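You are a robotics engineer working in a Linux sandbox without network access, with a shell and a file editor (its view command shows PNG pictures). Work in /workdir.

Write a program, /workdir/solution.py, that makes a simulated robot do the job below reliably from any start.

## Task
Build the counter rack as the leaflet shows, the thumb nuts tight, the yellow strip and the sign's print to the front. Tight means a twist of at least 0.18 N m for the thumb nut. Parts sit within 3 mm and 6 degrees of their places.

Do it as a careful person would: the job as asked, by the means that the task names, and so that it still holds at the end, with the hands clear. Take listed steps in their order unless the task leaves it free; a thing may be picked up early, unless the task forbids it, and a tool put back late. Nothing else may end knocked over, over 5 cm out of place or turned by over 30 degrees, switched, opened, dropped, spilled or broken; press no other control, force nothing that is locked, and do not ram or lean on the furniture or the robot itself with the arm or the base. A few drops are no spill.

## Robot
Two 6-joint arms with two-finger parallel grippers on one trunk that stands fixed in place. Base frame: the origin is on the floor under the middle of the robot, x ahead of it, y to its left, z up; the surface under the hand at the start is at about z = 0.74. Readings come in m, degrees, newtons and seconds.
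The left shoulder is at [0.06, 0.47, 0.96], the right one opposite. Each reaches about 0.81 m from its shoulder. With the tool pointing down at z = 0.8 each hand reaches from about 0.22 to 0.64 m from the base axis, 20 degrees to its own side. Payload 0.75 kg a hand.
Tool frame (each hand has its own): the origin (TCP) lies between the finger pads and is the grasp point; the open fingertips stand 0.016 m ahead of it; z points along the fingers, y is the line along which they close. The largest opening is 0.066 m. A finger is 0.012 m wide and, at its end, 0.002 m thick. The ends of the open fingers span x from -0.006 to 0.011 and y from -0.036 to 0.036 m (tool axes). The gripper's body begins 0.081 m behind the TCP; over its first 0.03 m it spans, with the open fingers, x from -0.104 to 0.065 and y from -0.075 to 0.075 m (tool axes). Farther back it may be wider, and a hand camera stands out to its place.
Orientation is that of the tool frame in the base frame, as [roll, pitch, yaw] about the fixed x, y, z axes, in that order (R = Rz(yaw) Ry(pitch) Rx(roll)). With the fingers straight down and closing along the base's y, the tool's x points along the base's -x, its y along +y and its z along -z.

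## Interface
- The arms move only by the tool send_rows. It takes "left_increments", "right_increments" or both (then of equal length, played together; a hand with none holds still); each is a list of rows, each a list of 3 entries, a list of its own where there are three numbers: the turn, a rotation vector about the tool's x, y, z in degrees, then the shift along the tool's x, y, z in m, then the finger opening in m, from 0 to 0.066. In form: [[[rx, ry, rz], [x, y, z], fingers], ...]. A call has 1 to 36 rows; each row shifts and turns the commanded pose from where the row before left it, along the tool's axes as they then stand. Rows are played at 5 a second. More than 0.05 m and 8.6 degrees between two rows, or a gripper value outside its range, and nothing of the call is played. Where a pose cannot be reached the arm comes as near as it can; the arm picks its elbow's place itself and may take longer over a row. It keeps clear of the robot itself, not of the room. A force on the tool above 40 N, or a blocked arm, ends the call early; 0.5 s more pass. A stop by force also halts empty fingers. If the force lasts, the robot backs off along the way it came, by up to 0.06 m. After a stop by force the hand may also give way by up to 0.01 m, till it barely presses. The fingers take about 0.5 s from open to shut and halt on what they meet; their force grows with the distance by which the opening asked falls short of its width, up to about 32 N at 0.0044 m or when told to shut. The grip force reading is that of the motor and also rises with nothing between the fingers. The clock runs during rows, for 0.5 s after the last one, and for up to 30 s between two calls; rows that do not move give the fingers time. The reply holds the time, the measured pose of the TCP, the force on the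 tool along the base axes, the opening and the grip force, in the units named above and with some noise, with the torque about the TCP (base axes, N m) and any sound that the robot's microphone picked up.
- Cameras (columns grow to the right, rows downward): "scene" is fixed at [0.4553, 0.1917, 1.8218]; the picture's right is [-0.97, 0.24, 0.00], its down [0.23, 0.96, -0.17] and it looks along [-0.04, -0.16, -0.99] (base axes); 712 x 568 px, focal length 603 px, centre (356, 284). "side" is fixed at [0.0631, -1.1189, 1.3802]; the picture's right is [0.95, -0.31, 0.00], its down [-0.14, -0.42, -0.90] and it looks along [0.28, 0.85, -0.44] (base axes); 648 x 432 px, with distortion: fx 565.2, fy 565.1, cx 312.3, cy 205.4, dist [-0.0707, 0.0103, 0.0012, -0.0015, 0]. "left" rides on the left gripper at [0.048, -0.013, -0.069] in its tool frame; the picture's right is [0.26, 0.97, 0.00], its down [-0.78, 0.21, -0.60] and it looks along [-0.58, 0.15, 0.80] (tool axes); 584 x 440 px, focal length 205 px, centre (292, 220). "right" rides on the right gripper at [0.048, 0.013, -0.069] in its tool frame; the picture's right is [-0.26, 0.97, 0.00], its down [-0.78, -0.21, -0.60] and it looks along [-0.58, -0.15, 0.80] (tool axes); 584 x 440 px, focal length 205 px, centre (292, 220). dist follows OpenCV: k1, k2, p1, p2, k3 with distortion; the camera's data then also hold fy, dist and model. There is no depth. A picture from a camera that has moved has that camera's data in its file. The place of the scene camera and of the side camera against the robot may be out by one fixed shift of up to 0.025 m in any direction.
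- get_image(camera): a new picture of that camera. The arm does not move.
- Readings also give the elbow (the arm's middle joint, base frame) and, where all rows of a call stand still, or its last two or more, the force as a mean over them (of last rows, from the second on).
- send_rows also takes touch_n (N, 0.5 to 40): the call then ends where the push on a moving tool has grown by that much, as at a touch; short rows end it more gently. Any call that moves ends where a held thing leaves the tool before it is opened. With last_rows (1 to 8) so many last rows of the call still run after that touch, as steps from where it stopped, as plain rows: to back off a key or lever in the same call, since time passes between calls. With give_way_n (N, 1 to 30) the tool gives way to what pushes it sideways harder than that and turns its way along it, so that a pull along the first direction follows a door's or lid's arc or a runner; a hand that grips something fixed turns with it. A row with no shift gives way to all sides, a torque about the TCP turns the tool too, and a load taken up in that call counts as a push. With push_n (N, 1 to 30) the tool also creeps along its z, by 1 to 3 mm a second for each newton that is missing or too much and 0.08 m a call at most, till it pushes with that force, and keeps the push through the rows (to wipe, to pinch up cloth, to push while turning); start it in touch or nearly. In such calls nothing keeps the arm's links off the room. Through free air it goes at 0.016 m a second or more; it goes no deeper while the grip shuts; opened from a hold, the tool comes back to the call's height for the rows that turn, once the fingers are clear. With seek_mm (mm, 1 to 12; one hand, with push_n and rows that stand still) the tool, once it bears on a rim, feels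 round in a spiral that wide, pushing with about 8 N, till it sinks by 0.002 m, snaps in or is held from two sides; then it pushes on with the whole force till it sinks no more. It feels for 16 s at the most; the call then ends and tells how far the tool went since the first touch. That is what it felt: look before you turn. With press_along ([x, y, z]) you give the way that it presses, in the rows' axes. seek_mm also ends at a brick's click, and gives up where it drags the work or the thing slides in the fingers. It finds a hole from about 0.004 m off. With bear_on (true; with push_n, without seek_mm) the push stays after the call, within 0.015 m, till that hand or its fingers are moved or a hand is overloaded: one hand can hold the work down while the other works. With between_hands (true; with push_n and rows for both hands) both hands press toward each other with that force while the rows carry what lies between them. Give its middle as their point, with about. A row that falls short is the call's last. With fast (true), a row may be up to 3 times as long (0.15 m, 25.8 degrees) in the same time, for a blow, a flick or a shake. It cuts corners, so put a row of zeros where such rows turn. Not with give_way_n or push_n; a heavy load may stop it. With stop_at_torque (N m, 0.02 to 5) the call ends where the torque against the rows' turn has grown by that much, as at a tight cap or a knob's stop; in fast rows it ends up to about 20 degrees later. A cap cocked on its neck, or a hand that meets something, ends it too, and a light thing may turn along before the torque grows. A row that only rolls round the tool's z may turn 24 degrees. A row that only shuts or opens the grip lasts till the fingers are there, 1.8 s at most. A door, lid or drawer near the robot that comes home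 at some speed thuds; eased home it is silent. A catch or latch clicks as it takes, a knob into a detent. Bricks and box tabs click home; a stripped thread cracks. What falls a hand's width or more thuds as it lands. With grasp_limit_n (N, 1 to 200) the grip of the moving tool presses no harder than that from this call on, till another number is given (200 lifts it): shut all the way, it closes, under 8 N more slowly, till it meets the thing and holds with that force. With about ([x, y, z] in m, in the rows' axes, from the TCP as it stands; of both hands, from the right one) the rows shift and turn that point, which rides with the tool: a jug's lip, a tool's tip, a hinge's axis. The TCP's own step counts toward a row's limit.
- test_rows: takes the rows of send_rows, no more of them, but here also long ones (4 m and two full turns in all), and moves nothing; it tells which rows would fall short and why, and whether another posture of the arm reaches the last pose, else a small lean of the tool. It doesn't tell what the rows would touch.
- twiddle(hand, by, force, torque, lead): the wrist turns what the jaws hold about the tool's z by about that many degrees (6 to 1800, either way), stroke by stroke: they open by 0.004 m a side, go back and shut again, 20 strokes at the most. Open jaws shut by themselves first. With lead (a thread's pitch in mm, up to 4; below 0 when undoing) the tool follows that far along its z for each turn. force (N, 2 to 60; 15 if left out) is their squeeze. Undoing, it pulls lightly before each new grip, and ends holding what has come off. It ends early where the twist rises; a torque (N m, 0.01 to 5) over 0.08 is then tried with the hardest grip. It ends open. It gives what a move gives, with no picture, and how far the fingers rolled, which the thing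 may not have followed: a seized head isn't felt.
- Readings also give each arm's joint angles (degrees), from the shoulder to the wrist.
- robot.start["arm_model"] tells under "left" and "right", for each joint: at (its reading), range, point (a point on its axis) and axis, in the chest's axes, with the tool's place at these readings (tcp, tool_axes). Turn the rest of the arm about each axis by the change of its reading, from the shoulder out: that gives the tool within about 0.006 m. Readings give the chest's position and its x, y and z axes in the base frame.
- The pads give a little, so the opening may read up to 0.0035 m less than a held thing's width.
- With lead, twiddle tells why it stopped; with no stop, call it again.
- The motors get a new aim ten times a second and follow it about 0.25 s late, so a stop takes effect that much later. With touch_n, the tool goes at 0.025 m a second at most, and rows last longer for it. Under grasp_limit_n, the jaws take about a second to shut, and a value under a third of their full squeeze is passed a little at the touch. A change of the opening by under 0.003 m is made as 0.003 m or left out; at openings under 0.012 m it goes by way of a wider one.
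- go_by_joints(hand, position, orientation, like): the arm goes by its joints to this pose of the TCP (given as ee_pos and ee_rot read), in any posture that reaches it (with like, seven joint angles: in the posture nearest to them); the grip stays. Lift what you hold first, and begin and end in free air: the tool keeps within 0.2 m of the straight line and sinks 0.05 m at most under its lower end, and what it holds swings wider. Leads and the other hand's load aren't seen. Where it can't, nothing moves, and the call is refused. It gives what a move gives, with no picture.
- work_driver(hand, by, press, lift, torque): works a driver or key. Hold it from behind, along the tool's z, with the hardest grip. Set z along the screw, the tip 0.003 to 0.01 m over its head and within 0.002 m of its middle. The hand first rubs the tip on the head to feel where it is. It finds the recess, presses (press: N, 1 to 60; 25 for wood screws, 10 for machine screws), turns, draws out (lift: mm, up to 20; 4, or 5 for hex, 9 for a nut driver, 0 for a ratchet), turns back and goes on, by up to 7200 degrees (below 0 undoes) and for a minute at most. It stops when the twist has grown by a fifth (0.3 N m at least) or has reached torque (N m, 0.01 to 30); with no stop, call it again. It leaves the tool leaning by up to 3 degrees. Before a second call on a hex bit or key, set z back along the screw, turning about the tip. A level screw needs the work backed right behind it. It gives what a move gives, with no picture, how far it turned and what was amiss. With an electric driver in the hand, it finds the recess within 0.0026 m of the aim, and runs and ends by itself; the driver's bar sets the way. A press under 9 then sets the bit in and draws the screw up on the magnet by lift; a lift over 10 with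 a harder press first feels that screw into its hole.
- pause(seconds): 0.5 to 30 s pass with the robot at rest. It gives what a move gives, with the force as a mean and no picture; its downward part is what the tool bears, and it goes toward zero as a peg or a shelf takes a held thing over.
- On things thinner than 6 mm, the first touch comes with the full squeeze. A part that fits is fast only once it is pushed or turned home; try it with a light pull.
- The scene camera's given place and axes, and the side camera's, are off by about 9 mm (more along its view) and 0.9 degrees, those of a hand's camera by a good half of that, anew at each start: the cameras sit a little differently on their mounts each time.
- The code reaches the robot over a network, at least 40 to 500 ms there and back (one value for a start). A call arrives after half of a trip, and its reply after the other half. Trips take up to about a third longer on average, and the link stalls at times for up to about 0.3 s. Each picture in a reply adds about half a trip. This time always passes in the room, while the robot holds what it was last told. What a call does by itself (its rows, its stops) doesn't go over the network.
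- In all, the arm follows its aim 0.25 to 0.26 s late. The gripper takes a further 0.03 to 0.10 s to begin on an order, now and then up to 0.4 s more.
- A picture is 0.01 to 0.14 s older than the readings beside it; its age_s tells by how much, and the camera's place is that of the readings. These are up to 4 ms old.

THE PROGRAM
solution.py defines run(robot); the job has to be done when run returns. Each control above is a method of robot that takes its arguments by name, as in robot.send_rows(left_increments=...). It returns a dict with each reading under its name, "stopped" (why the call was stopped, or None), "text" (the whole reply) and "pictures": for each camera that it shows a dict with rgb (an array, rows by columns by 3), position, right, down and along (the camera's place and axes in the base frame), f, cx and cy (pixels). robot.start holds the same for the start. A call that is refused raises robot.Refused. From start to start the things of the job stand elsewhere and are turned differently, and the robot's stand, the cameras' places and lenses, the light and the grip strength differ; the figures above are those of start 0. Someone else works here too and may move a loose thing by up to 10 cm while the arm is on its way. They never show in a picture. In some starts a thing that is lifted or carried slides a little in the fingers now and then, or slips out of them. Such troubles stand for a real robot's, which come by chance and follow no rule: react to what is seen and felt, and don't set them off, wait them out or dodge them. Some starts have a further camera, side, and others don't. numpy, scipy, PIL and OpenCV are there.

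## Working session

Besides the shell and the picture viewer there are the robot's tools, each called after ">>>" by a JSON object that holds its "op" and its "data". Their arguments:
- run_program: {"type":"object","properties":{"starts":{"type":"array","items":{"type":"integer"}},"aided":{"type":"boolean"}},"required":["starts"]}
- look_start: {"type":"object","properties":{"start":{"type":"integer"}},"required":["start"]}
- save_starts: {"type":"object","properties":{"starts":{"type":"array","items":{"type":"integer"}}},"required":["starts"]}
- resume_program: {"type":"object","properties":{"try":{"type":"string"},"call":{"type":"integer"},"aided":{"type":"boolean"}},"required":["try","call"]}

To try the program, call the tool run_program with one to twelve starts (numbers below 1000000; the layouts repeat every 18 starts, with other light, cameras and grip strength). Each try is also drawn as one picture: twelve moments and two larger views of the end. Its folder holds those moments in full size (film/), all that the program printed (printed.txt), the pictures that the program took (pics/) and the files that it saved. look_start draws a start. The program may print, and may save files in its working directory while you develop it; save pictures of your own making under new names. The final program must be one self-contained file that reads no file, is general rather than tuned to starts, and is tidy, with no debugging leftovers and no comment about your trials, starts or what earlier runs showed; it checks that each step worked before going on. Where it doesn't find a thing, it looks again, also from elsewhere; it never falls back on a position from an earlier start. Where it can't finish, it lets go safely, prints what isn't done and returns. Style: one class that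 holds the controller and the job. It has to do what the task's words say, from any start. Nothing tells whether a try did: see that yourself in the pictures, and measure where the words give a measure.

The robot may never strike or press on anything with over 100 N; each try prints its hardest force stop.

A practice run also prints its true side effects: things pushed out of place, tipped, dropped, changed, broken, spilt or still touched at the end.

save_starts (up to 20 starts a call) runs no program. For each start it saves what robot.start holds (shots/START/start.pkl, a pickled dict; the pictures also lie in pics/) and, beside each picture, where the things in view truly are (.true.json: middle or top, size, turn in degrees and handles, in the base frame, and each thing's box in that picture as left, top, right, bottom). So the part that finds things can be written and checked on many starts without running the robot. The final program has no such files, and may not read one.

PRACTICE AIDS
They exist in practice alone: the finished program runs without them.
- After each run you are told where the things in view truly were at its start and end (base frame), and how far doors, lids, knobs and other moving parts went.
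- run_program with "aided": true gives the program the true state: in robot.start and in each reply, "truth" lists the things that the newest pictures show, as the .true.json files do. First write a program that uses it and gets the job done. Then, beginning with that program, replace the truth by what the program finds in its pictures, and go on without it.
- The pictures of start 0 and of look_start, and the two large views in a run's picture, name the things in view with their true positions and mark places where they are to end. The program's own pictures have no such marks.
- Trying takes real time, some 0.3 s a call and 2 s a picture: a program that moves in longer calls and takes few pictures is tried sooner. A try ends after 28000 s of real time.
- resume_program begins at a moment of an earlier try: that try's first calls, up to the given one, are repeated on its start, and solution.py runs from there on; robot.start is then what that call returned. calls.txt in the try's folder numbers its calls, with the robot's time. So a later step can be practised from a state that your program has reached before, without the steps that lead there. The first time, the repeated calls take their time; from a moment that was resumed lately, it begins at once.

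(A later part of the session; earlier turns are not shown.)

```bash
cd /workdir; ls; ls src runs; wc -l src/*.py; cat src/mk.sh
```

```text
__pycache__
dev
pics
runs
shots
solution.py
src
start0
tmp
tools_m.py
tools_v.py
runs:
002_start2
004_start0
005_start0
005_start18
006_start1
006_start14
006_start4
006_start7
007_start0
007_start10
007_start16
007_start2
008_start10
008_start16
009_start4
009_start6
010_start4
011_start4

src:
an1.py
f1.py
fake.py
hook.py
lib.py
mk.sh
p0_head.py
p1_geom.py
p2_vision.py
p3_parts.py
p4_styles.py
p5_control.py
p6_hands.py
x1.py
x2.py
x3.py
x4.py
    2 src/an1.py
   41 src/f1.py
   25 src/fake.py
   93 src/hook.py
   69 src/lib.py
   40 src/p0_head.py
  123 src/p1_geom.py
  244 src/p2_vision.py
  233 src/p3_parts.py
   25 src/p4_styles.py
  339 src/p5_control.py
  105 src/p6_hands.py
   34 src/x1.py
   29 src/x2.py
   34 src/x3.py
   29 src/x4.py
 1465 total
#!/bin/bash
# mk.sh experiment.py : builds a development solution.py
cd /workdir/src; cat p[0-8]_*.py hook.py $1 > ../solution.py; python3 -m py_compile ../solution.py && echo built
```

```bash
cd /workdir/src; cat p0_head.py p1_geom.py p2_vision.py
```

```text
"""Builds the counter rack: guard, posts, top pan, thumb nuts and sign, in the leaflet's order.

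Poses are 4x4 matrices, lengths metres and angles radians. A part's own frame has x along its
length, y towards its rear and z up, with the origin in the middle of its underside.
"""
from types import SimpleNamespace

import cv2
import numpy as np
from scipy.optimize import least_squares
from scipy.spatial.transform import Rotation

MM = 1e-3
DEG = np.pi / 180
UP = np.array([0.0, 0.0, 1.0])
TABLE = 0.74

# The arms.
HANDS = ("left", "right")
OTHER = {"left": "right", "right": "left"}
SIDE = {"left": 1, "right": -1}
SHOULDER = {hand: np.array([0.06, 0.47 * SIDE[hand], 0.96]) for hand in HANDS}
UPPER_ARM = np.array([0.05955, 0.0, 0.3])
FOREARM = 0.3
HAND_LENGTH = 0.1997
REACH = 0.592
JOINT_LOW = np.array([-170, -100, 13, -168, 10, -168]) * DEG
JOINT_HIGH = np.array([170, 68, 165, 168, 120, 168]) * DEG
STIFFNESS = np.array([43.0, 106.0, 140.0, 10.0, 37.0, 10.0])
OPEN = 0.066
LENS = np.array([0.048, 0.0, -0.069])
PINCH = np.array([0.003, 0.0, 0.008])

# Colour contrasts, as weights on the logarithms of red, green and blue.
BRIGHT = np.array([1.0, 1.0, 1.0]) / 3
BLUE = np.array([-1.0, 0.0, 1.0])
RED = np.array([1.0, -1.0, 0.0])
YELLOW = np.array([0.0, 1.0, -1.0])
ANY = np.zeros(3)


def pose(position=(0, 0, 0), rotation=None):
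    matrix = np.eye(4)
    matrix[:3, 3] = position
    if rotation is not None:
        matrix[:3, :3] = rotation
    return matrix


def shift(x=0.0, y=0.0, z=0.0):
    return pose((x, y, z))


def turn(axis, angle):
    """Rotation about the x (0), y (1) or z (2) axis."""
    matrix = np.eye(4)
    i, j = (axis + 1) % 3, (axis + 2) % 3
    matrix[i, i] = matrix[j, j] = np.cos(angle)
    matrix[j, i], matrix[i, j] = np.sin(angle), -np.sin(angle)
    return matrix


def inverse(matrix):
    return pose(-matrix[:3, :3].T @ matrix[:3, 3], matrix[:3, :3].T)


def from_twist(twist):
    return pose(twist[:3], Rotation.from_rotvec(twist[3:]).as_matrix())


def to_twist(matrix):
    return np.r_[matrix[:3, 3], Rotation.from_matrix(matrix[:3, :3]).as_rotvec()]


def apply(matrix, points):
    return np.asarray(points, float) @ matrix[:3, :3].T + matrix[:3, 3]


def norm(vectors):
    return np.linalg.norm(vectors, axis=-1)


def unit(vectors):
    return vectors / (norm(vectors)[..., None] + 1e-12)


def wrap(angle, period=2 * np.pi):
    return (angle + period / 2) % period - period / 2


def heading(vector):
    return np.arctan2(vector[1], vector[0])


def angle_between(a, b):
    return np.arccos(np.clip(unit(a) @ unit(b), -1, 1))


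def level(matrix, height=None):
    """The upright pose with the same place and heading."""
    x, y, z = matrix[:3, 3]
    return shift(x, y, z if height is None else height) @ turn(2, heading(matrix[:3, 0]))


def blend(a, b, share):
    return a @ from_twist(share * to_twist(inverse(a) @ b))


def forward(hand, q):
    """Tool pose for six joint angles."""
    elbow = pose(SHOULDER[hand]) @ turn(2, q[0]) @ turn(1, q[1]) @ pose(UPPER_ARM)
    wrist = elbow @ turn(1, q[2] - np.pi / 2) @ shift(FOREARM)
    tool = turn(0, q[3]) @ turn(1, q[4]) @ turn(0, q[5]) @ turn(1, np.pi / 2)
    return wrist @ tool @ shift(z=HAND_LENGTH)


def to_wrist(hand, tool):
    """Vector from the shoulder to the wrist."""
    return tool[:3, 3] - HAND_LENGTH * tool[:3, 2] - SHOULDER[hand]


def backward(hand, tool):
    """Joint angles for a tool pose, with the elbow up and the wrist bent downwards."""
    wrist, upper = to_wrist(hand, tool), norm(UPPER_ARM)
    crank = np.arctan2(UPPER_ARM[0], UPPER_ARM[2])
    bend = np.arccos(np.clip((wrist @ wrist - upper ** 2 - FOREARM ** 2) / (2 * upper * FOREARM), -1, 1))
    waist, elbow = heading(wrist), bend + crank
    shoulder = (np.arctan2(norm(wrist[:2]), wrist[2]) - crank
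                - np.arctan2(FOREARM * np.sin(bend), upper + FOREARM * np.cos(bend)))
    rest = inverse(turn(2, waist) @ turn(1, shoulder + elbow - np.pi / 2)) @ tool @ turn(1, -np.pi / 2)
    return np.array([waist, shoulder, elbow, np.arctan2(rest[1, 0], -rest[2, 0]),
                     np.arccos(np.clip(rest[0, 0], -1, 1)), np.arctan2(rest[0, 1], rest[0, 2])])


def reachable(hand, tool, reach=REACH):
    q = backward(hand, tool)
    return norm(to_wrist(hand, tool)) <= reach and (q > JOINT_LOW).all() and (q < JOINT_HIGH).all()


def jacobian(hand, q, point):
    """Motion of a point that rides with the tool, and the tool's turning, per joint angle."""
    tool = forward(hand, q)
    columns = []
    for step in np.eye(6) * 1e-6:
        moved = forward(hand, q + step) @ inverse(tool)
        columns.append(np.r_[apply(moved, point) - point, to_twist(moved)[3:]] / 1e-6)
    return np.array(columns).T


def lag(q, way):
    """How far each joint's aim has to lead for the joint to move forwards (1) or backwards (-1)."""
    lean = q[1] / DEG
    ahead = np.array([0.16, -0.007 * lean, 0.25, 0.22, 0.3, 0.18])
    behind = np.array([-0.19, -1.85 - 0.027 * lean, -0.85, -0.12, -0.38, -0.18])
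    return ((ahead + behind) / 2 + way * (ahead - behind) / 2) * DEG


def pointing(hand, position, yaw, tilt=0.0):
    """Tool pose with the fingers down, its x at this heading, then tilted away from the shoulder."""
    outward = heading(np.asarray(position) - SHOULDER[hand])
    lean = turn(2, outward) @ turn(1, -tilt) @ turn(2, -outward)
    return pose(position) @ lean @ turn(2, yaw) @ turn(0, np.pi)


# An outline is an array of edge samples: point, direction along the edge, direction across it,
# and the contrast that rises in that direction (ANY where its sign isn't known).

def line(start, end, inward, contrast, spacing=4 * MM):
    start, end = np.array(start, float), np.array(end, float)
    count = max(3, int(norm(end - start) / spacing))
    points = start + (np.arange(count)[:, None] + 0.5) / count * (end - start)
    return np.hstack([points, np.tile(np.r_[unit(end - start), inward, contrast], (count, 1))])


def ring(centre, radius, contrast, count=24):
    angles = (np.arange(count) + 0.5) * 2 * np.pi / count
    out = np.c_[np.cos(angles), np.sin(angles), np.zeros(count)]
    return np.hstack([centre + radius * out, np.cross(UP, out), -out, np.tile(contrast, (count, 1))])


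def rectangle(centre, half_x, half_y, contrast, spacing=5 * MM):
    corners = centre + np.array([[-1, -1, 0], [1, -1, 0], [1, 1, 0], [-1, 1, 0]]) * [half_x, half_y, 0]
    return np.vstack([line(a, b, np.cross(UP, unit(b - a)), contrast, spacing)
                      for a, b in zip(corners, np.roll(corners, -1, 0))])


def rod(start, end, radius, eye, contrast, spacing=4 * MM):
    """The two sides of a round bar as seen from the eye."""
    start, end = np.array(start, float), np.array(end, float)
    axis = unit(end - start)
    towards = eye - start - (eye - start) @ axis * axis
    near = min(radius / norm(towards), 0.99)
    sides = []
    for sign in (1, -1):
        out = near * unit(towards) + sign * np.sqrt(1 - near ** 2) * np.cross(axis, unit(towards))
        sides.append(line(start + radius * out, end + radius * out, -out, contrast, spacing))
    return np.vstack(sides)


def facing(samples, eye):
    """Which samples lie on a side that is turned to the eye."""
    return ((eye - samples[:, :3]) * samples[:, 6:9]).sum(1) < 0


def placed(matrix, samples):
    rotation = matrix[:3, :3].T
    return np.hstack([apply(matrix, samples[:, :3]), samples[:, 3:6] @ rotation,
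                      samples[:, 6:9] @ rotation, samples[:, 9:]])


def box(centre, half):
    return SimpleNamespace(frame=pose(centre), half=np.array(half, float), round=False)


def drum(x, y, low, high, radius):
    return SimpleNamespace(frame=shift(x, y, (low + high) / 2),
                           half=np.array([radius, radius, (high - low) / 2]), round=True)


def moved(matrix, solids):
    return [SimpleNamespace(frame=matrix @ s.frame, half=s.half, round=s.round) for s in solids]


def hidden(points, eye, solids, margin=-0.4 * MM):
    """Which points lie behind one of the solids."""
    result = np.zeros(len(points), bool)
    for solid in solids:
        local, half = inverse(solid.frame), solid.half + margin
        start = apply(local, eye)
        ray = apply(local, points) - start + 1e-12
        first, last = (-half - start) / ray, (half - start) / ray
        enter, leave = np.minimum(first, last).max(1), np.maximum(first, last).min(1)
        if solid.round:
            square = (ray[:, :2] ** 2).sum(1)
            middle = -(ray[:, :2] @ start[:2]) / square
            chord = middle ** 2 - (start[:2] @ start[:2] - half[0] ** 2) / square
            root = np.sqrt(np.maximum(chord, 0))
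            enter, leave = np.maximum(enter, middle - root), np.minimum(leave, middle + root)
        result |= np.maximum(enter, 0) < np.minimum(leave, 1)
    return result


def camera_pose(picture):
    axes = np.array([picture["right"], picture["down"], picture["along"]]).T
    return pose(picture["position"], Rotation.from_matrix(axes).as_matrix())


def make_view(picture, camera):
    rgb = np.asarray(picture["rgb"])
    tone = np.log(cv2.GaussianBlur(rgb.astype(np.float32), (0, 0), 0.6) + 40)
    return SimpleNamespace(rgb=rgb, tone=tone, camera=camera, focal=picture["f"], slopes={},
                           centre=np.array([picture["cx"], picture["cy"]]) - 0.5,
                           free=np.ones(rgb.shape[:2], bool))


def project(view, points):
    local = apply(inverse(view.camera), points)
    return view.focal * local[..., :2] / np.maximum(local[..., 2:], 1e-3) + view.centre


def rays(view, pixels):
    pixels = np.asarray(pixels, float)
    local = np.concatenate([(pixels - view.centre) / view.focal, np.ones(pixels.shape[:-1] + (1,))], -1)
    return unit(local @ view.camera[:3, :3].T)


def on_plane(view, pixels, height):
    ray, eye = rays(view, pixels), view.camera[:3, 3]
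    return eye + ray * ((height - eye[2]) / np.minimum(ray[..., 2:], -1e-3))


def sample(image, pixels):
    pixels = np.asarray(pixels, np.float32)
    return cv2.remap(image, pixels[..., 0], pixels[..., 1], cv2.INTER_LINEAR, borderMode=cv2.BORDER_REPLICATE)


def in_sight(view, pixels):
    height, width = view.free.shape
    u, v = np.clip(np.round(pixels), -1, 9999).astype(int).T
    inside = (u > 2) & (u < width - 3) & (v > 2) & (v < height - 3)
    return inside & view.free[np.clip(v, 0, height - 1), np.clip(u, 0, width - 1)]


def edges_in(view, outline, place, solids=()):
    """The outline's unhidden samples, with their pixels and their normals in the picture."""
    eye = view.camera[:3, 3]
    samples = placed(place, outline(apply(inverse(place), eye)))
    samples = samples[~hidden(samples[:, :3], eye, solids, MM)]
    points = samples[:, :3]
    pixels = project(view, points)
    along = unit(project(view, points + 1e-4 * samples[:, 3:6]) - pixels)
    normals = along[:, ::-1] * [1, -1]
    inward = project(view, points + 1e-4 * samples[:, 6:9]) - pixels
    normals *= np.where((inward * normals).sum(1) < 0, -1, 1)[:, None]
    return samples, pixels, normals


def response(change, contrast):
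    return np.where(contrast.any(-1), (change * contrast).sum(-1), norm(change) / np.sqrt(3))


def find_edges(view, pixels, normals, contrasts, width):
    """Looks along each normal for the best edge of the right kind; gives offsets and strengths."""
    steps = np.arange(-np.ceil(width) - 1, np.ceil(width) + 1.01, 0.5)
    across = pixels[:, None] + steps[:, None] * normals[:, None]
    along = normals[:, None, ::-1] * [1, -1]
    profile = sum(sample(view.tone, across + k * along) for k in (-1, 0, 1)) / 3
    strength = response(profile[:, 2:] - profile[:, :-2], contrasts[:, None])
    before, peak, after = strength[:, :-2], strength[:, 1:-1], strength[:, 2:]
    score = peak * ((peak >= before) & (peak > after)) * np.exp(-0.75 * (steps[2:-2] / width) ** 2)
    best = np.arange(len(pixels)), score.argmax(1)
    curve = np.minimum(before[best] - 2 * peak[best] + after[best], -1e-9)
    offsets = steps[2:-2][best[1]] + np.clip(0.25 * (before[best] - after[best]) / curve, -0.5, 0.5)
    return offsets, np.where(score[best] > 0, peak[best], 0)


def adjoint(place, frame):
    """Converts twists of a frame into twists of a pose that moves with it."""
    relative = inverse(place) @ frame
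    rotation, offset = relative[:3, :3], relative[:3, 3]
    return np.block([[rotation, np.cross(offset, rotation.T).T], [np.zeros((3, 3)), rotation]])


def spread(place, frame, shifts, turns):
    """Uncertainty of a pose (mm and degrees, in the axes of a frame) as twists in the pose's own frame."""
    return adjoint(place, frame) * np.r_[np.broadcast_to(shifts, 3) * MM, np.broadcast_to(turns, 3) * DEG]


def combined(*bases):
    """Independent uncertainties as one, in six columns."""
    axes, sizes, _ = np.linalg.svd(np.hstack(bases), full_matrices=False)
    return axes * sizes


def slope(view, scale):
    if scale not in view.slopes:
        smooth = cv2.GaussianBlur(view.tone, (0, 0), scale)
        change = np.stack([cv2.Sobel(smooth, -1, 1, 0), cv2.Sobel(smooth, -1, 0, 1)], 2) * (0.3 * scale)
        change[~view.free] = change[[0, -1]] = change[:, [0, -1]] = 0
        view.slopes[scale] = change
    return view.slopes[scale]


def seek(views, outline, place, basis, solids=(), scales=(4, 3, 2, 1.5, 1), tries=1000):
    """Coarse alignment of an outline: a random search that narrows in on the strongest edges."""
    rng = np.random.default_rng(0)
    size = basis.shape[1]
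    best, middle, cover = np.zeros(size), np.zeros(size), np.eye(size)
    for scale in scales:
        draws = rng.multivariate_normal(middle, cover, tries)
        draws[0] = best
        twists = draws @ basis.T
        rotations = Rotation.from_rotvec(twists[:, 3:]).as_matrix().transpose(0, 2, 1)
        score = -0.25 * (draws ** 2).sum(1)
        guess = place @ from_twist(twists[0])
        for view in views:
            samples, pixels, normals = edges_in(view, outline, guess, solids)
            near = np.flatnonzero((np.abs(pixels - view.centre) < view.centre + 20).all(1))
            near = near[::1 + len(near) // 300]
            points = apply(inverse(guess), samples[near, :3]) @ rotations + twists[:, None, :3]
            cells = np.clip(project(view, apply(place, points)) + 0.5, 0, np.array(view.free.shape[::-1]) - 1)
            change = slope(view, scale)[cells[..., 1].astype(int), cells[..., 0].astype(int)]
            across = np.einsum("knac,na->knc", change, normals[near])
            score += np.tanh(response(across, samples[near, 9:]) / 0.2).sum(1)
        elite = draws[np.argsort(-score)[:tries // 40]]
        best, middle, cover = elite[0], elite.mean(0), 1.5 * np.cov(elite.T) + 1e-3 * np.eye(size)
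    return best


def fit(views, outline, place, basis, solids=(), start=None, widths=(4, 3, 2, 2, 1.5, 1.5)):
    """Fine alignment of an outline with the edges in the views.

    Gives the pose, how many samples found their edge and what share of the visible ones that is,
    what the edges tell about a twist of the pose (an information matrix) and the doubt that remains.
    """
    state = np.zeros(basis.shape[1]) if start is None else start.copy()
    for width in widths:
        current = place @ from_twist(basis @ state)
        information, pull, count, visible = np.zeros((6, 6)), np.zeros(6), 0, 0
        for view in views:
            samples, pixels, normals = edges_in(view, outline, current, solids)
            seen = in_sight(view, pixels)
            if not seen.any():
                continue
            samples, pixels, normals = samples[seen], pixels[seen], normals[seen]
            offsets, strength = find_edges(view, pixels, normals, samples[:, 9:], width)
            local = apply(inverse(current), samples[:, :3])
            rates = np.array([((project(view, apply(current @ from_twist(step), local)) - pixels) * normals).sum(1)
                              for step in np.eye(6) * 1e-6]).T / 1e-6
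            noise = max(0.35, width / 4)
            weight = np.clip(strength / 0.06, 0, 1) ** 2 / (noise * (1 + (offsets / noise) ** 2)) ** 2
            information += rates.T @ (rates * weight[:, None])
            pull += rates.T @ (weight * offsets)
            count += int(((np.abs(offsets) < 0.8) & (strength > 0.025)).sum())
            visible += len(samples)
        sureness = basis.T @ information @ basis + np.eye(len(state))
        state += np.linalg.solve(sureness, basis.T @ pull - state)
    doubt = basis @ np.linalg.cholesky(np.linalg.inv((sureness + 3 * np.eye(len(state))) / 4))
    return SimpleNamespace(place=place @ from_twist(basis @ state), count=count, share=count / max(visible, 1),
                           information=information, doubt=doubt, strain=norm(state))


def locate(views, outline, place, basis, solids=()):
    """The better of a fit from the expected pose and one from a coarse search round it."""
    starts = None, seek(views, outline, place, basis, solids)
    return max((fit(views, outline, place, basis, solids, start) for start in starts), key=lambda f: f.count - f.strain ** 2)
```

```bash
cd /workdir/src; cat p3_parts.py p4_styles.py
```

```text
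def finger_outline(opening):
    lines = []
    for side in (1, -1):
        scale, gap = np.array([1, side, 1]) * MM, np.array([0, side * opening / 2, 0])
        for start, end, inward in (((8.76, 3.74, 13), (18.39, 24.74, -35), (-1, 0, 0)),
                                   ((-2.59, 0.4, 12), (-23.26, 6.13, -45), (0, side, 0))):
            lines.append(line(gap + scale * start, gap + scale * end, inward, -BRIGHT, 2.5 * MM))
    return np.vstack(lines)


def mask_fingers(view, tool, opening):
    """Marks the part of a hand camera's picture that its own fingers cover."""
    covered = np.zeros(view.free.shape, np.uint8)
    for side in (1, -1):
        corners = np.array([(-23.3, 6.1, -45), (-1.5, 0, 16), (8.2, 0, 16), (8.2, 2.4, 16), (18.4, 24.7, -35),
                            (26, 4, -45), (26, 40, -45)]) * [1, side, 1] * MM + [0, side * opening / 2, 0]
        low, tip, inner, outer, high, near, far = project(view, apply(tool, corners))
        down, out = 1500 * unit(low - tip), 1500 * unit(high - outer)
        for polygon in ([low + down, tip, inner, outer, high + out, high + out + down],
                        [near, near + 1500 * unit(far - near), near + down]):
            cv2.fillPoly(covered, [np.round(polygon).astype(np.int32)], 1)
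    view.free = cv2.dilate(covered, np.ones((7, 7), np.uint8)) == 0


def grid(*axes):
    return np.stack(np.meshgrid(*axes, indexing="ij"), -1).reshape(-1, len(axes))


def surface_points(solids, spacing=0.016):
    points = []
    for solid in solids:
        local = grid(*(np.linspace(-h, h, int(2 * h / spacing) + 2) for h in solid.half))
        local = local[(np.abs(local) > solid.half - 1e-9).sum(1) > solid.round]
        if solid.round:
            local[:, :2] = unit(local[:, :2]) * solid.half[0]
        points.append(apply(solid.frame, local))
    return np.vstack(points)


def distances(points, solids, most=0.04):
    """Each point's distance from the nearest solid, negative inside it, up to a limit."""
    least = np.full(len(points), most)
    for solid in solids:
        extent = np.abs(solid.frame[:3, :3]) @ solid.half + most
        near = np.flatnonzero(points[:, 2] < solid.frame[2, 3] + extent[2])
        near = near[(np.abs(points[near] - solid.frame[:3, 3]) < extent).all(1)]
        if len(near):
            local = apply(inverse(solid.frame), points[near])
            if solid.round:
                beyond = np.c_[norm(local[:, :2]), np.abs(local[:, 2])] - solid.half[1:]
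            else:
                beyond = np.abs(local) - solid.half
            least[near] = np.minimum(least[near], norm(np.maximum(beyond, 0)) + np.minimum(beyond.max(1), 0))
    return least


HAND_SOLIDS = [box((-0.02, 0, -0.11), (0.085, 0.075, 0.03)), box((0, 0, -0.18), (0.035, 0.035, 0.05)),
               box((0.05, 0, -0.072), (0.015, 0.03, 0.01)), box((0.004, 0, -0.055), (0.032, 0.06, 0.026)),
               box((0.003, 0, -0.008), (0.016, 0.03, 0.024))]
BODY_POINTS = surface_points(HAND_SOLIDS[:3], 0.02)


def hand_points(opening):
    """Points on the fingers, the camera and the body of a gripper, in the tool frame."""
    share, across, outer, side = grid(np.linspace(0, 1, 13), (0, 0.5, 1), (0, 1), (1, -1)).T
    low, high = -2 - 26 * share, 8 + 20 * share
    thick = 7 * share + outer * (2.4 + 25 * share)
    fingers = np.c_[low + across * (high - low), side * (opening / MM / 2 + thick), 16 - 72 * share]
    knuckles = grid((-30, 0, 36), np.array([-1, 1]) * (opening / MM / 2 + 35), (-50, -65))
    return np.vstack([fingers * MM, knuckles * MM, BODY_POINTS])


def gripping(point, yaw=0.0, lean=0.0, roll=0.0):
    """Tool pose that pinches a point from above: headed, rolled sideways, and leant over its camera."""
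    return pose(point) @ turn(2, yaw) @ turn(0, roll) @ turn(1, lean) @ turn(0, np.pi) @ pose(-PINCH)


# The parts.
HALF_LENGTH, HALF_DEPTH = 0.125, 0.08
PLATE, SEAT = 0.014, 0.016
SOCKETS = [(x, y) for x in (-0.095, 0.095) for y in (0.048, -0.048)]
SOCKET_TOP, SOCKET_BORE, SOCKET_RADIUS = 0.038, 0.0119, 0.0147
PEGS = [(-0.06, -0.068), (0.06, -0.068)]
PEG_TOP, PEG_BORE, PEG_RADIUS = 0.037, 0.0049, 0.0077
BOARD = 0.01
POST_RADIUS, POST_SHOULDER, POST_TOP, STUD_RADIUS = 0.01, 0.124, 0.138, 0.003
PAN_HEIGHT, PAN_WALL, PAN_FLOOR, HOLE_RADIUS = 0.016, 0.0027, 0.002, 0.0045
SLOT_Y, SLOT_TOP = 0.0705, 0.022
NUT_RADIUS, NUT_HEIGHT, NECK_RADIUS, NECK_HEIGHT = 0.0136, 0.0305, 0.0107, 0.0175
WIRE, GUARD_BAR = 0.003, 0.055
SIGN_HALF, SIGN_HEIGHT, SIGN_THICKNESS = 0.06, 0.075, 0.003

TUBES = ([(x, y, SOCKET_TOP, SOCKET_BORE, SOCKET_RADIUS) for x, y in SOCKETS]
         + [(x, y, PEG_TOP, PEG_BORE, PEG_RADIUS) for x, y in PEGS])
BASE_SOLIDS = ([box((0, 0, PLATE / 2), (HALF_LENGTH, HALF_DEPTH, PLATE / 2))]
               + [drum(x, y, PLATE, top, radius) for x, y, top, _, radius in TUBES])
PAN_SOLIDS = ([box((0, 0, PAN_FLOOR / 2), (HALF_LENGTH, HALF_DEPTH, PAN_FLOOR / 2)),
               box((0, SLOT_Y, SLOT_TOP / 2), (0.063, 0.005, SLOT_TOP / 2))]
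              + [box((side * (HALF_LENGTH - MM), 0, PAN_HEIGHT / 2), (MM, HALF_DEPTH, PAN_HEIGHT / 2))
                 for side in (1, -1)]
              + [box((0, side * (HALF_DEPTH - MM), PAN_HEIGHT / 2), (HALF_LENGTH, MM, PAN_HEIGHT / 2))
                 for side in (1, -1)])
POST_SOLIDS = [drum(0, 0, 0, POST_SHOULDER, POST_RADIUS), drum(0, 0, POST_SHOULDER, POST_TOP, STUD_RADIUS)]
NUT_SOLIDS = [drum(0, 0, 0, NECK_HEIGHT, NECK_RADIUS), drum(0, 0, NECK_HEIGHT, NUT_HEIGHT, NUT_RADIUS)]
GUARD_SOLIDS = ([box((0, 0, GUARD_BAR), (0.06 + WIRE, WIRE, WIRE))] + [drum(x, 0, 0, GUARD_BAR, WIRE) for x, _ in PEGS])
SIGN_SOLIDS = [box((0, 0, SIGN_HEIGHT / 2), (SIGN_HALF, SIGN_THICKNESS / 2, SIGN_HEIGHT / 2))]


def unhidden(edges, eye, solids):
    edges = np.vstack(edges)
    return edges[~hidden(edges[:, :3], eye, solids)]


def silhouette(low, high, eye, height):
    """Of the lower and upper edge of an upright wall, the samples that stand out against the background."""
    return np.vstack([edge[facing(edge, eye) == (eye[2] > level) ^ upper]
                      for edge, level, upper in ((low, height[0], False), (high, height[1], True))])


def drum_outline(low, high, radius, eye, contrast, count=24):
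    ends = [ring((0, 0, z), radius, contrast, count) for z in (low, high)]
    edges = [silhouette(*ends, eye, (low, high))]
    if norm(eye[:2]) > 1.5 * radius:
        edges.append(rod((0, 0, low), (0, 0, high), radius, eye, contrast, 3 * MM))
    return np.vstack(edges)


def base_outline(eye):
    edges = [rectangle((0, 0, PLATE), HALF_LENGTH, HALF_DEPTH, BLUE)]
    for x, y, top, bore, radius in TUBES:
        count = int(2000 * radius)
        rim = ring((x, y, top), radius, BRIGHT, count)
        edges += [ring((x, y, top), bore, -BRIGHT, count), rim[facing(rim, eye)]]
    return unhidden(edges, eye, BASE_SOLIDS)


def pan_outline(eye):
    walls = [rectangle((0, 0, z), HALF_LENGTH, HALF_DEPTH, BLUE) for z in (0, PAN_HEIGHT)]
    inner = rectangle((0, 0, PAN_HEIGHT), HALF_LENGTH - PAN_WALL, HALF_DEPTH - PAN_WALL, -BRIGHT)
    edges = [silhouette(*walls, eye, (0, PAN_HEIGHT)), inner[~facing(inner, eye)],
             rectangle((0, SLOT_Y, SLOT_TOP), 0.061, 0.00325, -BRIGHT, 4 * MM)]
    edges += [ring((x, y, PAN_FLOOR), HOLE_RADIUS, ANY, 12) for x, y in SOCKETS]
    return unhidden(edges, eye, PAN_SOLIDS)


def post_outline(eye):
    foot = ring((0, 0, 0), POST_RADIUS, ANY)
    edges = [ring((0, 0, POST_SHOULDER), POST_RADIUS, BLUE, 32), foot[facing(foot, eye)]]
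    if norm(eye[:2]) > 2 * POST_RADIUS:
        edges += [rod((0, 0, 0), (0, 0, POST_SHOULDER), POST_RADIUS, eye, ANY),
                  rod((0, 0, POST_SHOULDER + 4 * MM), (0, 0, POST_TOP - MM), STUD_RADIUS, eye, ANY)]
    return unhidden(edges, eye, POST_SOLIDS)


def nut_outline(eye):
    head = drum_outline(NECK_HEIGHT, NUT_HEIGHT, NUT_RADIUS, eye, RED)
    neck = drum_outline(0, NECK_HEIGHT, NECK_RADIUS, eye, RED)
    beyond = [eye + 2 * (edge[:, :3] - eye) for edge in (head, neck)]
    return np.vstack([head[~hidden(beyond[0], eye, NUT_SOLIDS[:1])], neck[~hidden(beyond[1], eye, NUT_SOLIDS[1:])]])


def cap(centre, outward, eye, contrast):
    """The outline of the round end of a wire."""
    towards = unit(eye - centre)
    ahead = unit(outward - outward @ towards * towards)
    frame = pose(centre, np.array([ahead, np.cross(towards, ahead), towards]).T)
    return placed(frame, ring(np.zeros(3), WIRE, contrast, 14)[[-2, -1, 0, 1]])


def guard_outline(eye):
    edges = [rod((-0.057, 0, GUARD_BAR), (0.057, 0, GUARD_BAR), WIRE, eye, ANY, 3 * MM)]
    bar = moved(shift(z=GUARD_BAR) @ turn(1, np.pi / 2), [drum(0, 0, -0.062, 0.062, WIRE + MM)])
    for x, _ in PEGS:
        foot = ring((x, 0, 0), WIRE, ANY, 12)
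        edges += [unhidden([rod((x, 0, 0), (x, 0, GUARD_BAR), WIRE, eye, ANY, 3 * MM), foot[facing(foot, eye)]], eye, bar),
                  cap(np.array([x, 0, GUARD_BAR]), np.array([x, 0, 0.06]), eye, ANY)]
    return np.vstack(edges)


def sign_outline(eye):
    upright = shift(z=SIGN_HEIGHT / 2) @ turn(0, np.pi / 2)
    local, half = apply(inverse(upright), eye), SIGN_THICKNESS / 2
    faces = [rectangle((0, 0, z), SIGN_HALF, SIGN_HEIGHT / 2, YELLOW, 3 * MM) for z in (-half, half)]
    edges = [silhouette(*faces, local, (-half, half))]
    if local[2] > 0.25 * norm(local):
        edges.append(rectangle((0, -0.0045, half), 0.036, 0.0115, RED, 3 * MM))
    return placed(upright, np.vstack(edges))


def board_outline(half_x, half_y, eye):
    return silhouette(*(rectangle((0, 0, z), half_x, half_y, -BRIGHT) for z in (0, BOARD)), eye, (0, BOARD))


def post_board_outline(eye):
    return board_outline(0.115, 0.085, eye)


def sign_board_outline(eye):
    return board_outline(0.1, 0.05, eye)


KINDS = {
    "base": (base_outline, BASE_SOLIDS),
    "pan": (pan_outline, PAN_SOLIDS),
    "post": (post_outline, POST_SOLIDS),
    "nut": (nut_outline, NUT_SOLIDS),
    "guard": (guard_outline, GUARD_SOLIDS),
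    "sign": (sign_outline, SIGN_SOLIDS),
    "post board": (post_board_outline, [box((0, 0, BOARD / 2), (0.115, 0.085, BOARD / 2))]
                   + [drum(x, 0.045, BOARD, 0.024, 0.0135) for x in (-0.084, -0.028, 0.028, 0.084)]),
    "sign board": (sign_board_outline, [box((0, 0, BOARD / 2), (0.1, 0.05, BOARD / 2)),
                                              box((0, 0.028, 0.02), (0.04, 0.006, 0.01))]
                   + [drum(x, -0.025, BOARD, 0.034, 0.0075) for x, _ in PEGS]),
    "leaflet": (None, [box((0, 0, 0.135), (0.21, 0.1, 0.135))]),
}


def make_part(kind, place):
    outline, solids = KINDS[kind]
    return SimpleNamespace(kind=kind, place=place, outline=outline, solids=solids, points=surface_points(solids),
                           fitted=False)


def joined(main, others):
    """One part made of a main part and others that are fixed to it."""
    members = [(inverse(main.place) @ part.place, part) for part in [main] + others]

    def outline(eye):
        edges = [placed(local, part.outline(apply(inverse(local), eye))) for local, part in members]
        return unhidden(edges, eye, [solid for local, part in members for solid in moved(local, part.solids)])

    return SimpleNamespace(kind=main.kind, place=main.place, outline=outline, members=members)


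# How each part is handled: its grips with their costs, the turns that leave it the same, the opening of
# the fingers, the height from which it is viewed and to which it is lifted, and its play (mm, degrees).
ROUND = np.arange(0, 360, 15) * DEG
STYLES = {
    "guard": SimpleNamespace(
        grips=[(abs(lean) / 30 + abs(roll) / 15, gripping((0, 0, GUARD_BAR), yaw, lean * DEG, roll * DEG))
               for yaw in (0, np.pi) for lean in (0, -10, 10) for roll in (0, -6, 6, -12, 12)],
        spins=(0.0,), opening=0.024, hover=0.07, lift=0.04, dip=0, swivel=2, play=((2, 0.5, 1), (2, 1, 1))),
    "post": SimpleNamespace(
        grips=[(lean / 30, gripping((0, 0, 0.11 - max(0, lean - 30) * MM), 0, lean * DEG)) for lean in range(0, 70, 5)],
        spins=ROUND, opening=0.038, hover=0.06, lift=0.03, dip=0, swivel=0, play=((1, 0.4, 1), (1, 1.5, 0))),
    "pan": SimpleNamespace(
        grips=[(abs(lean) / 30, gripping((0, PAN_WALL / 2 - HALF_DEPTH, 0.0105), yaw, lean * DEG))
               for yaw in (0, np.pi) for lean in (0, -10, 10)],
        spins=(0.0,), opening=0.024, hover=0.08, lift=0.045, dip=0.006, swivel=2, play=((2, 1, 2), (5, 2, 1.5))),
    "nut": SimpleNamespace(
        grips=[(lean / 30, gripping((0, 0, 0.025), 0, lean * DEG)) for lean in range(0, 45, 4)],
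        spins=ROUND, opening=0.042, hover=0.05, lift=0.03, dip=0, swivel=0, play=((1.5, 0.5, 1), (1.5, 2, 0))),
    "sign": SimpleNamespace(
        grips=[(abs(lean) / 30 + abs(roll) / 8, gripping((0, 0, 0.066), yaw, lean * DEG, roll * DEG))
               for yaw in (0, np.pi) for lean in (0, -12, 12, -24, 24) for roll in (0, -4, 4, -8, 8)],
        spins=(0.0,), opening=0.024, hover=0.06, lift=0.035, dip=0, swivel=2, play=((2, 0.5, 1.5), (3, 2, 1))),
}
```

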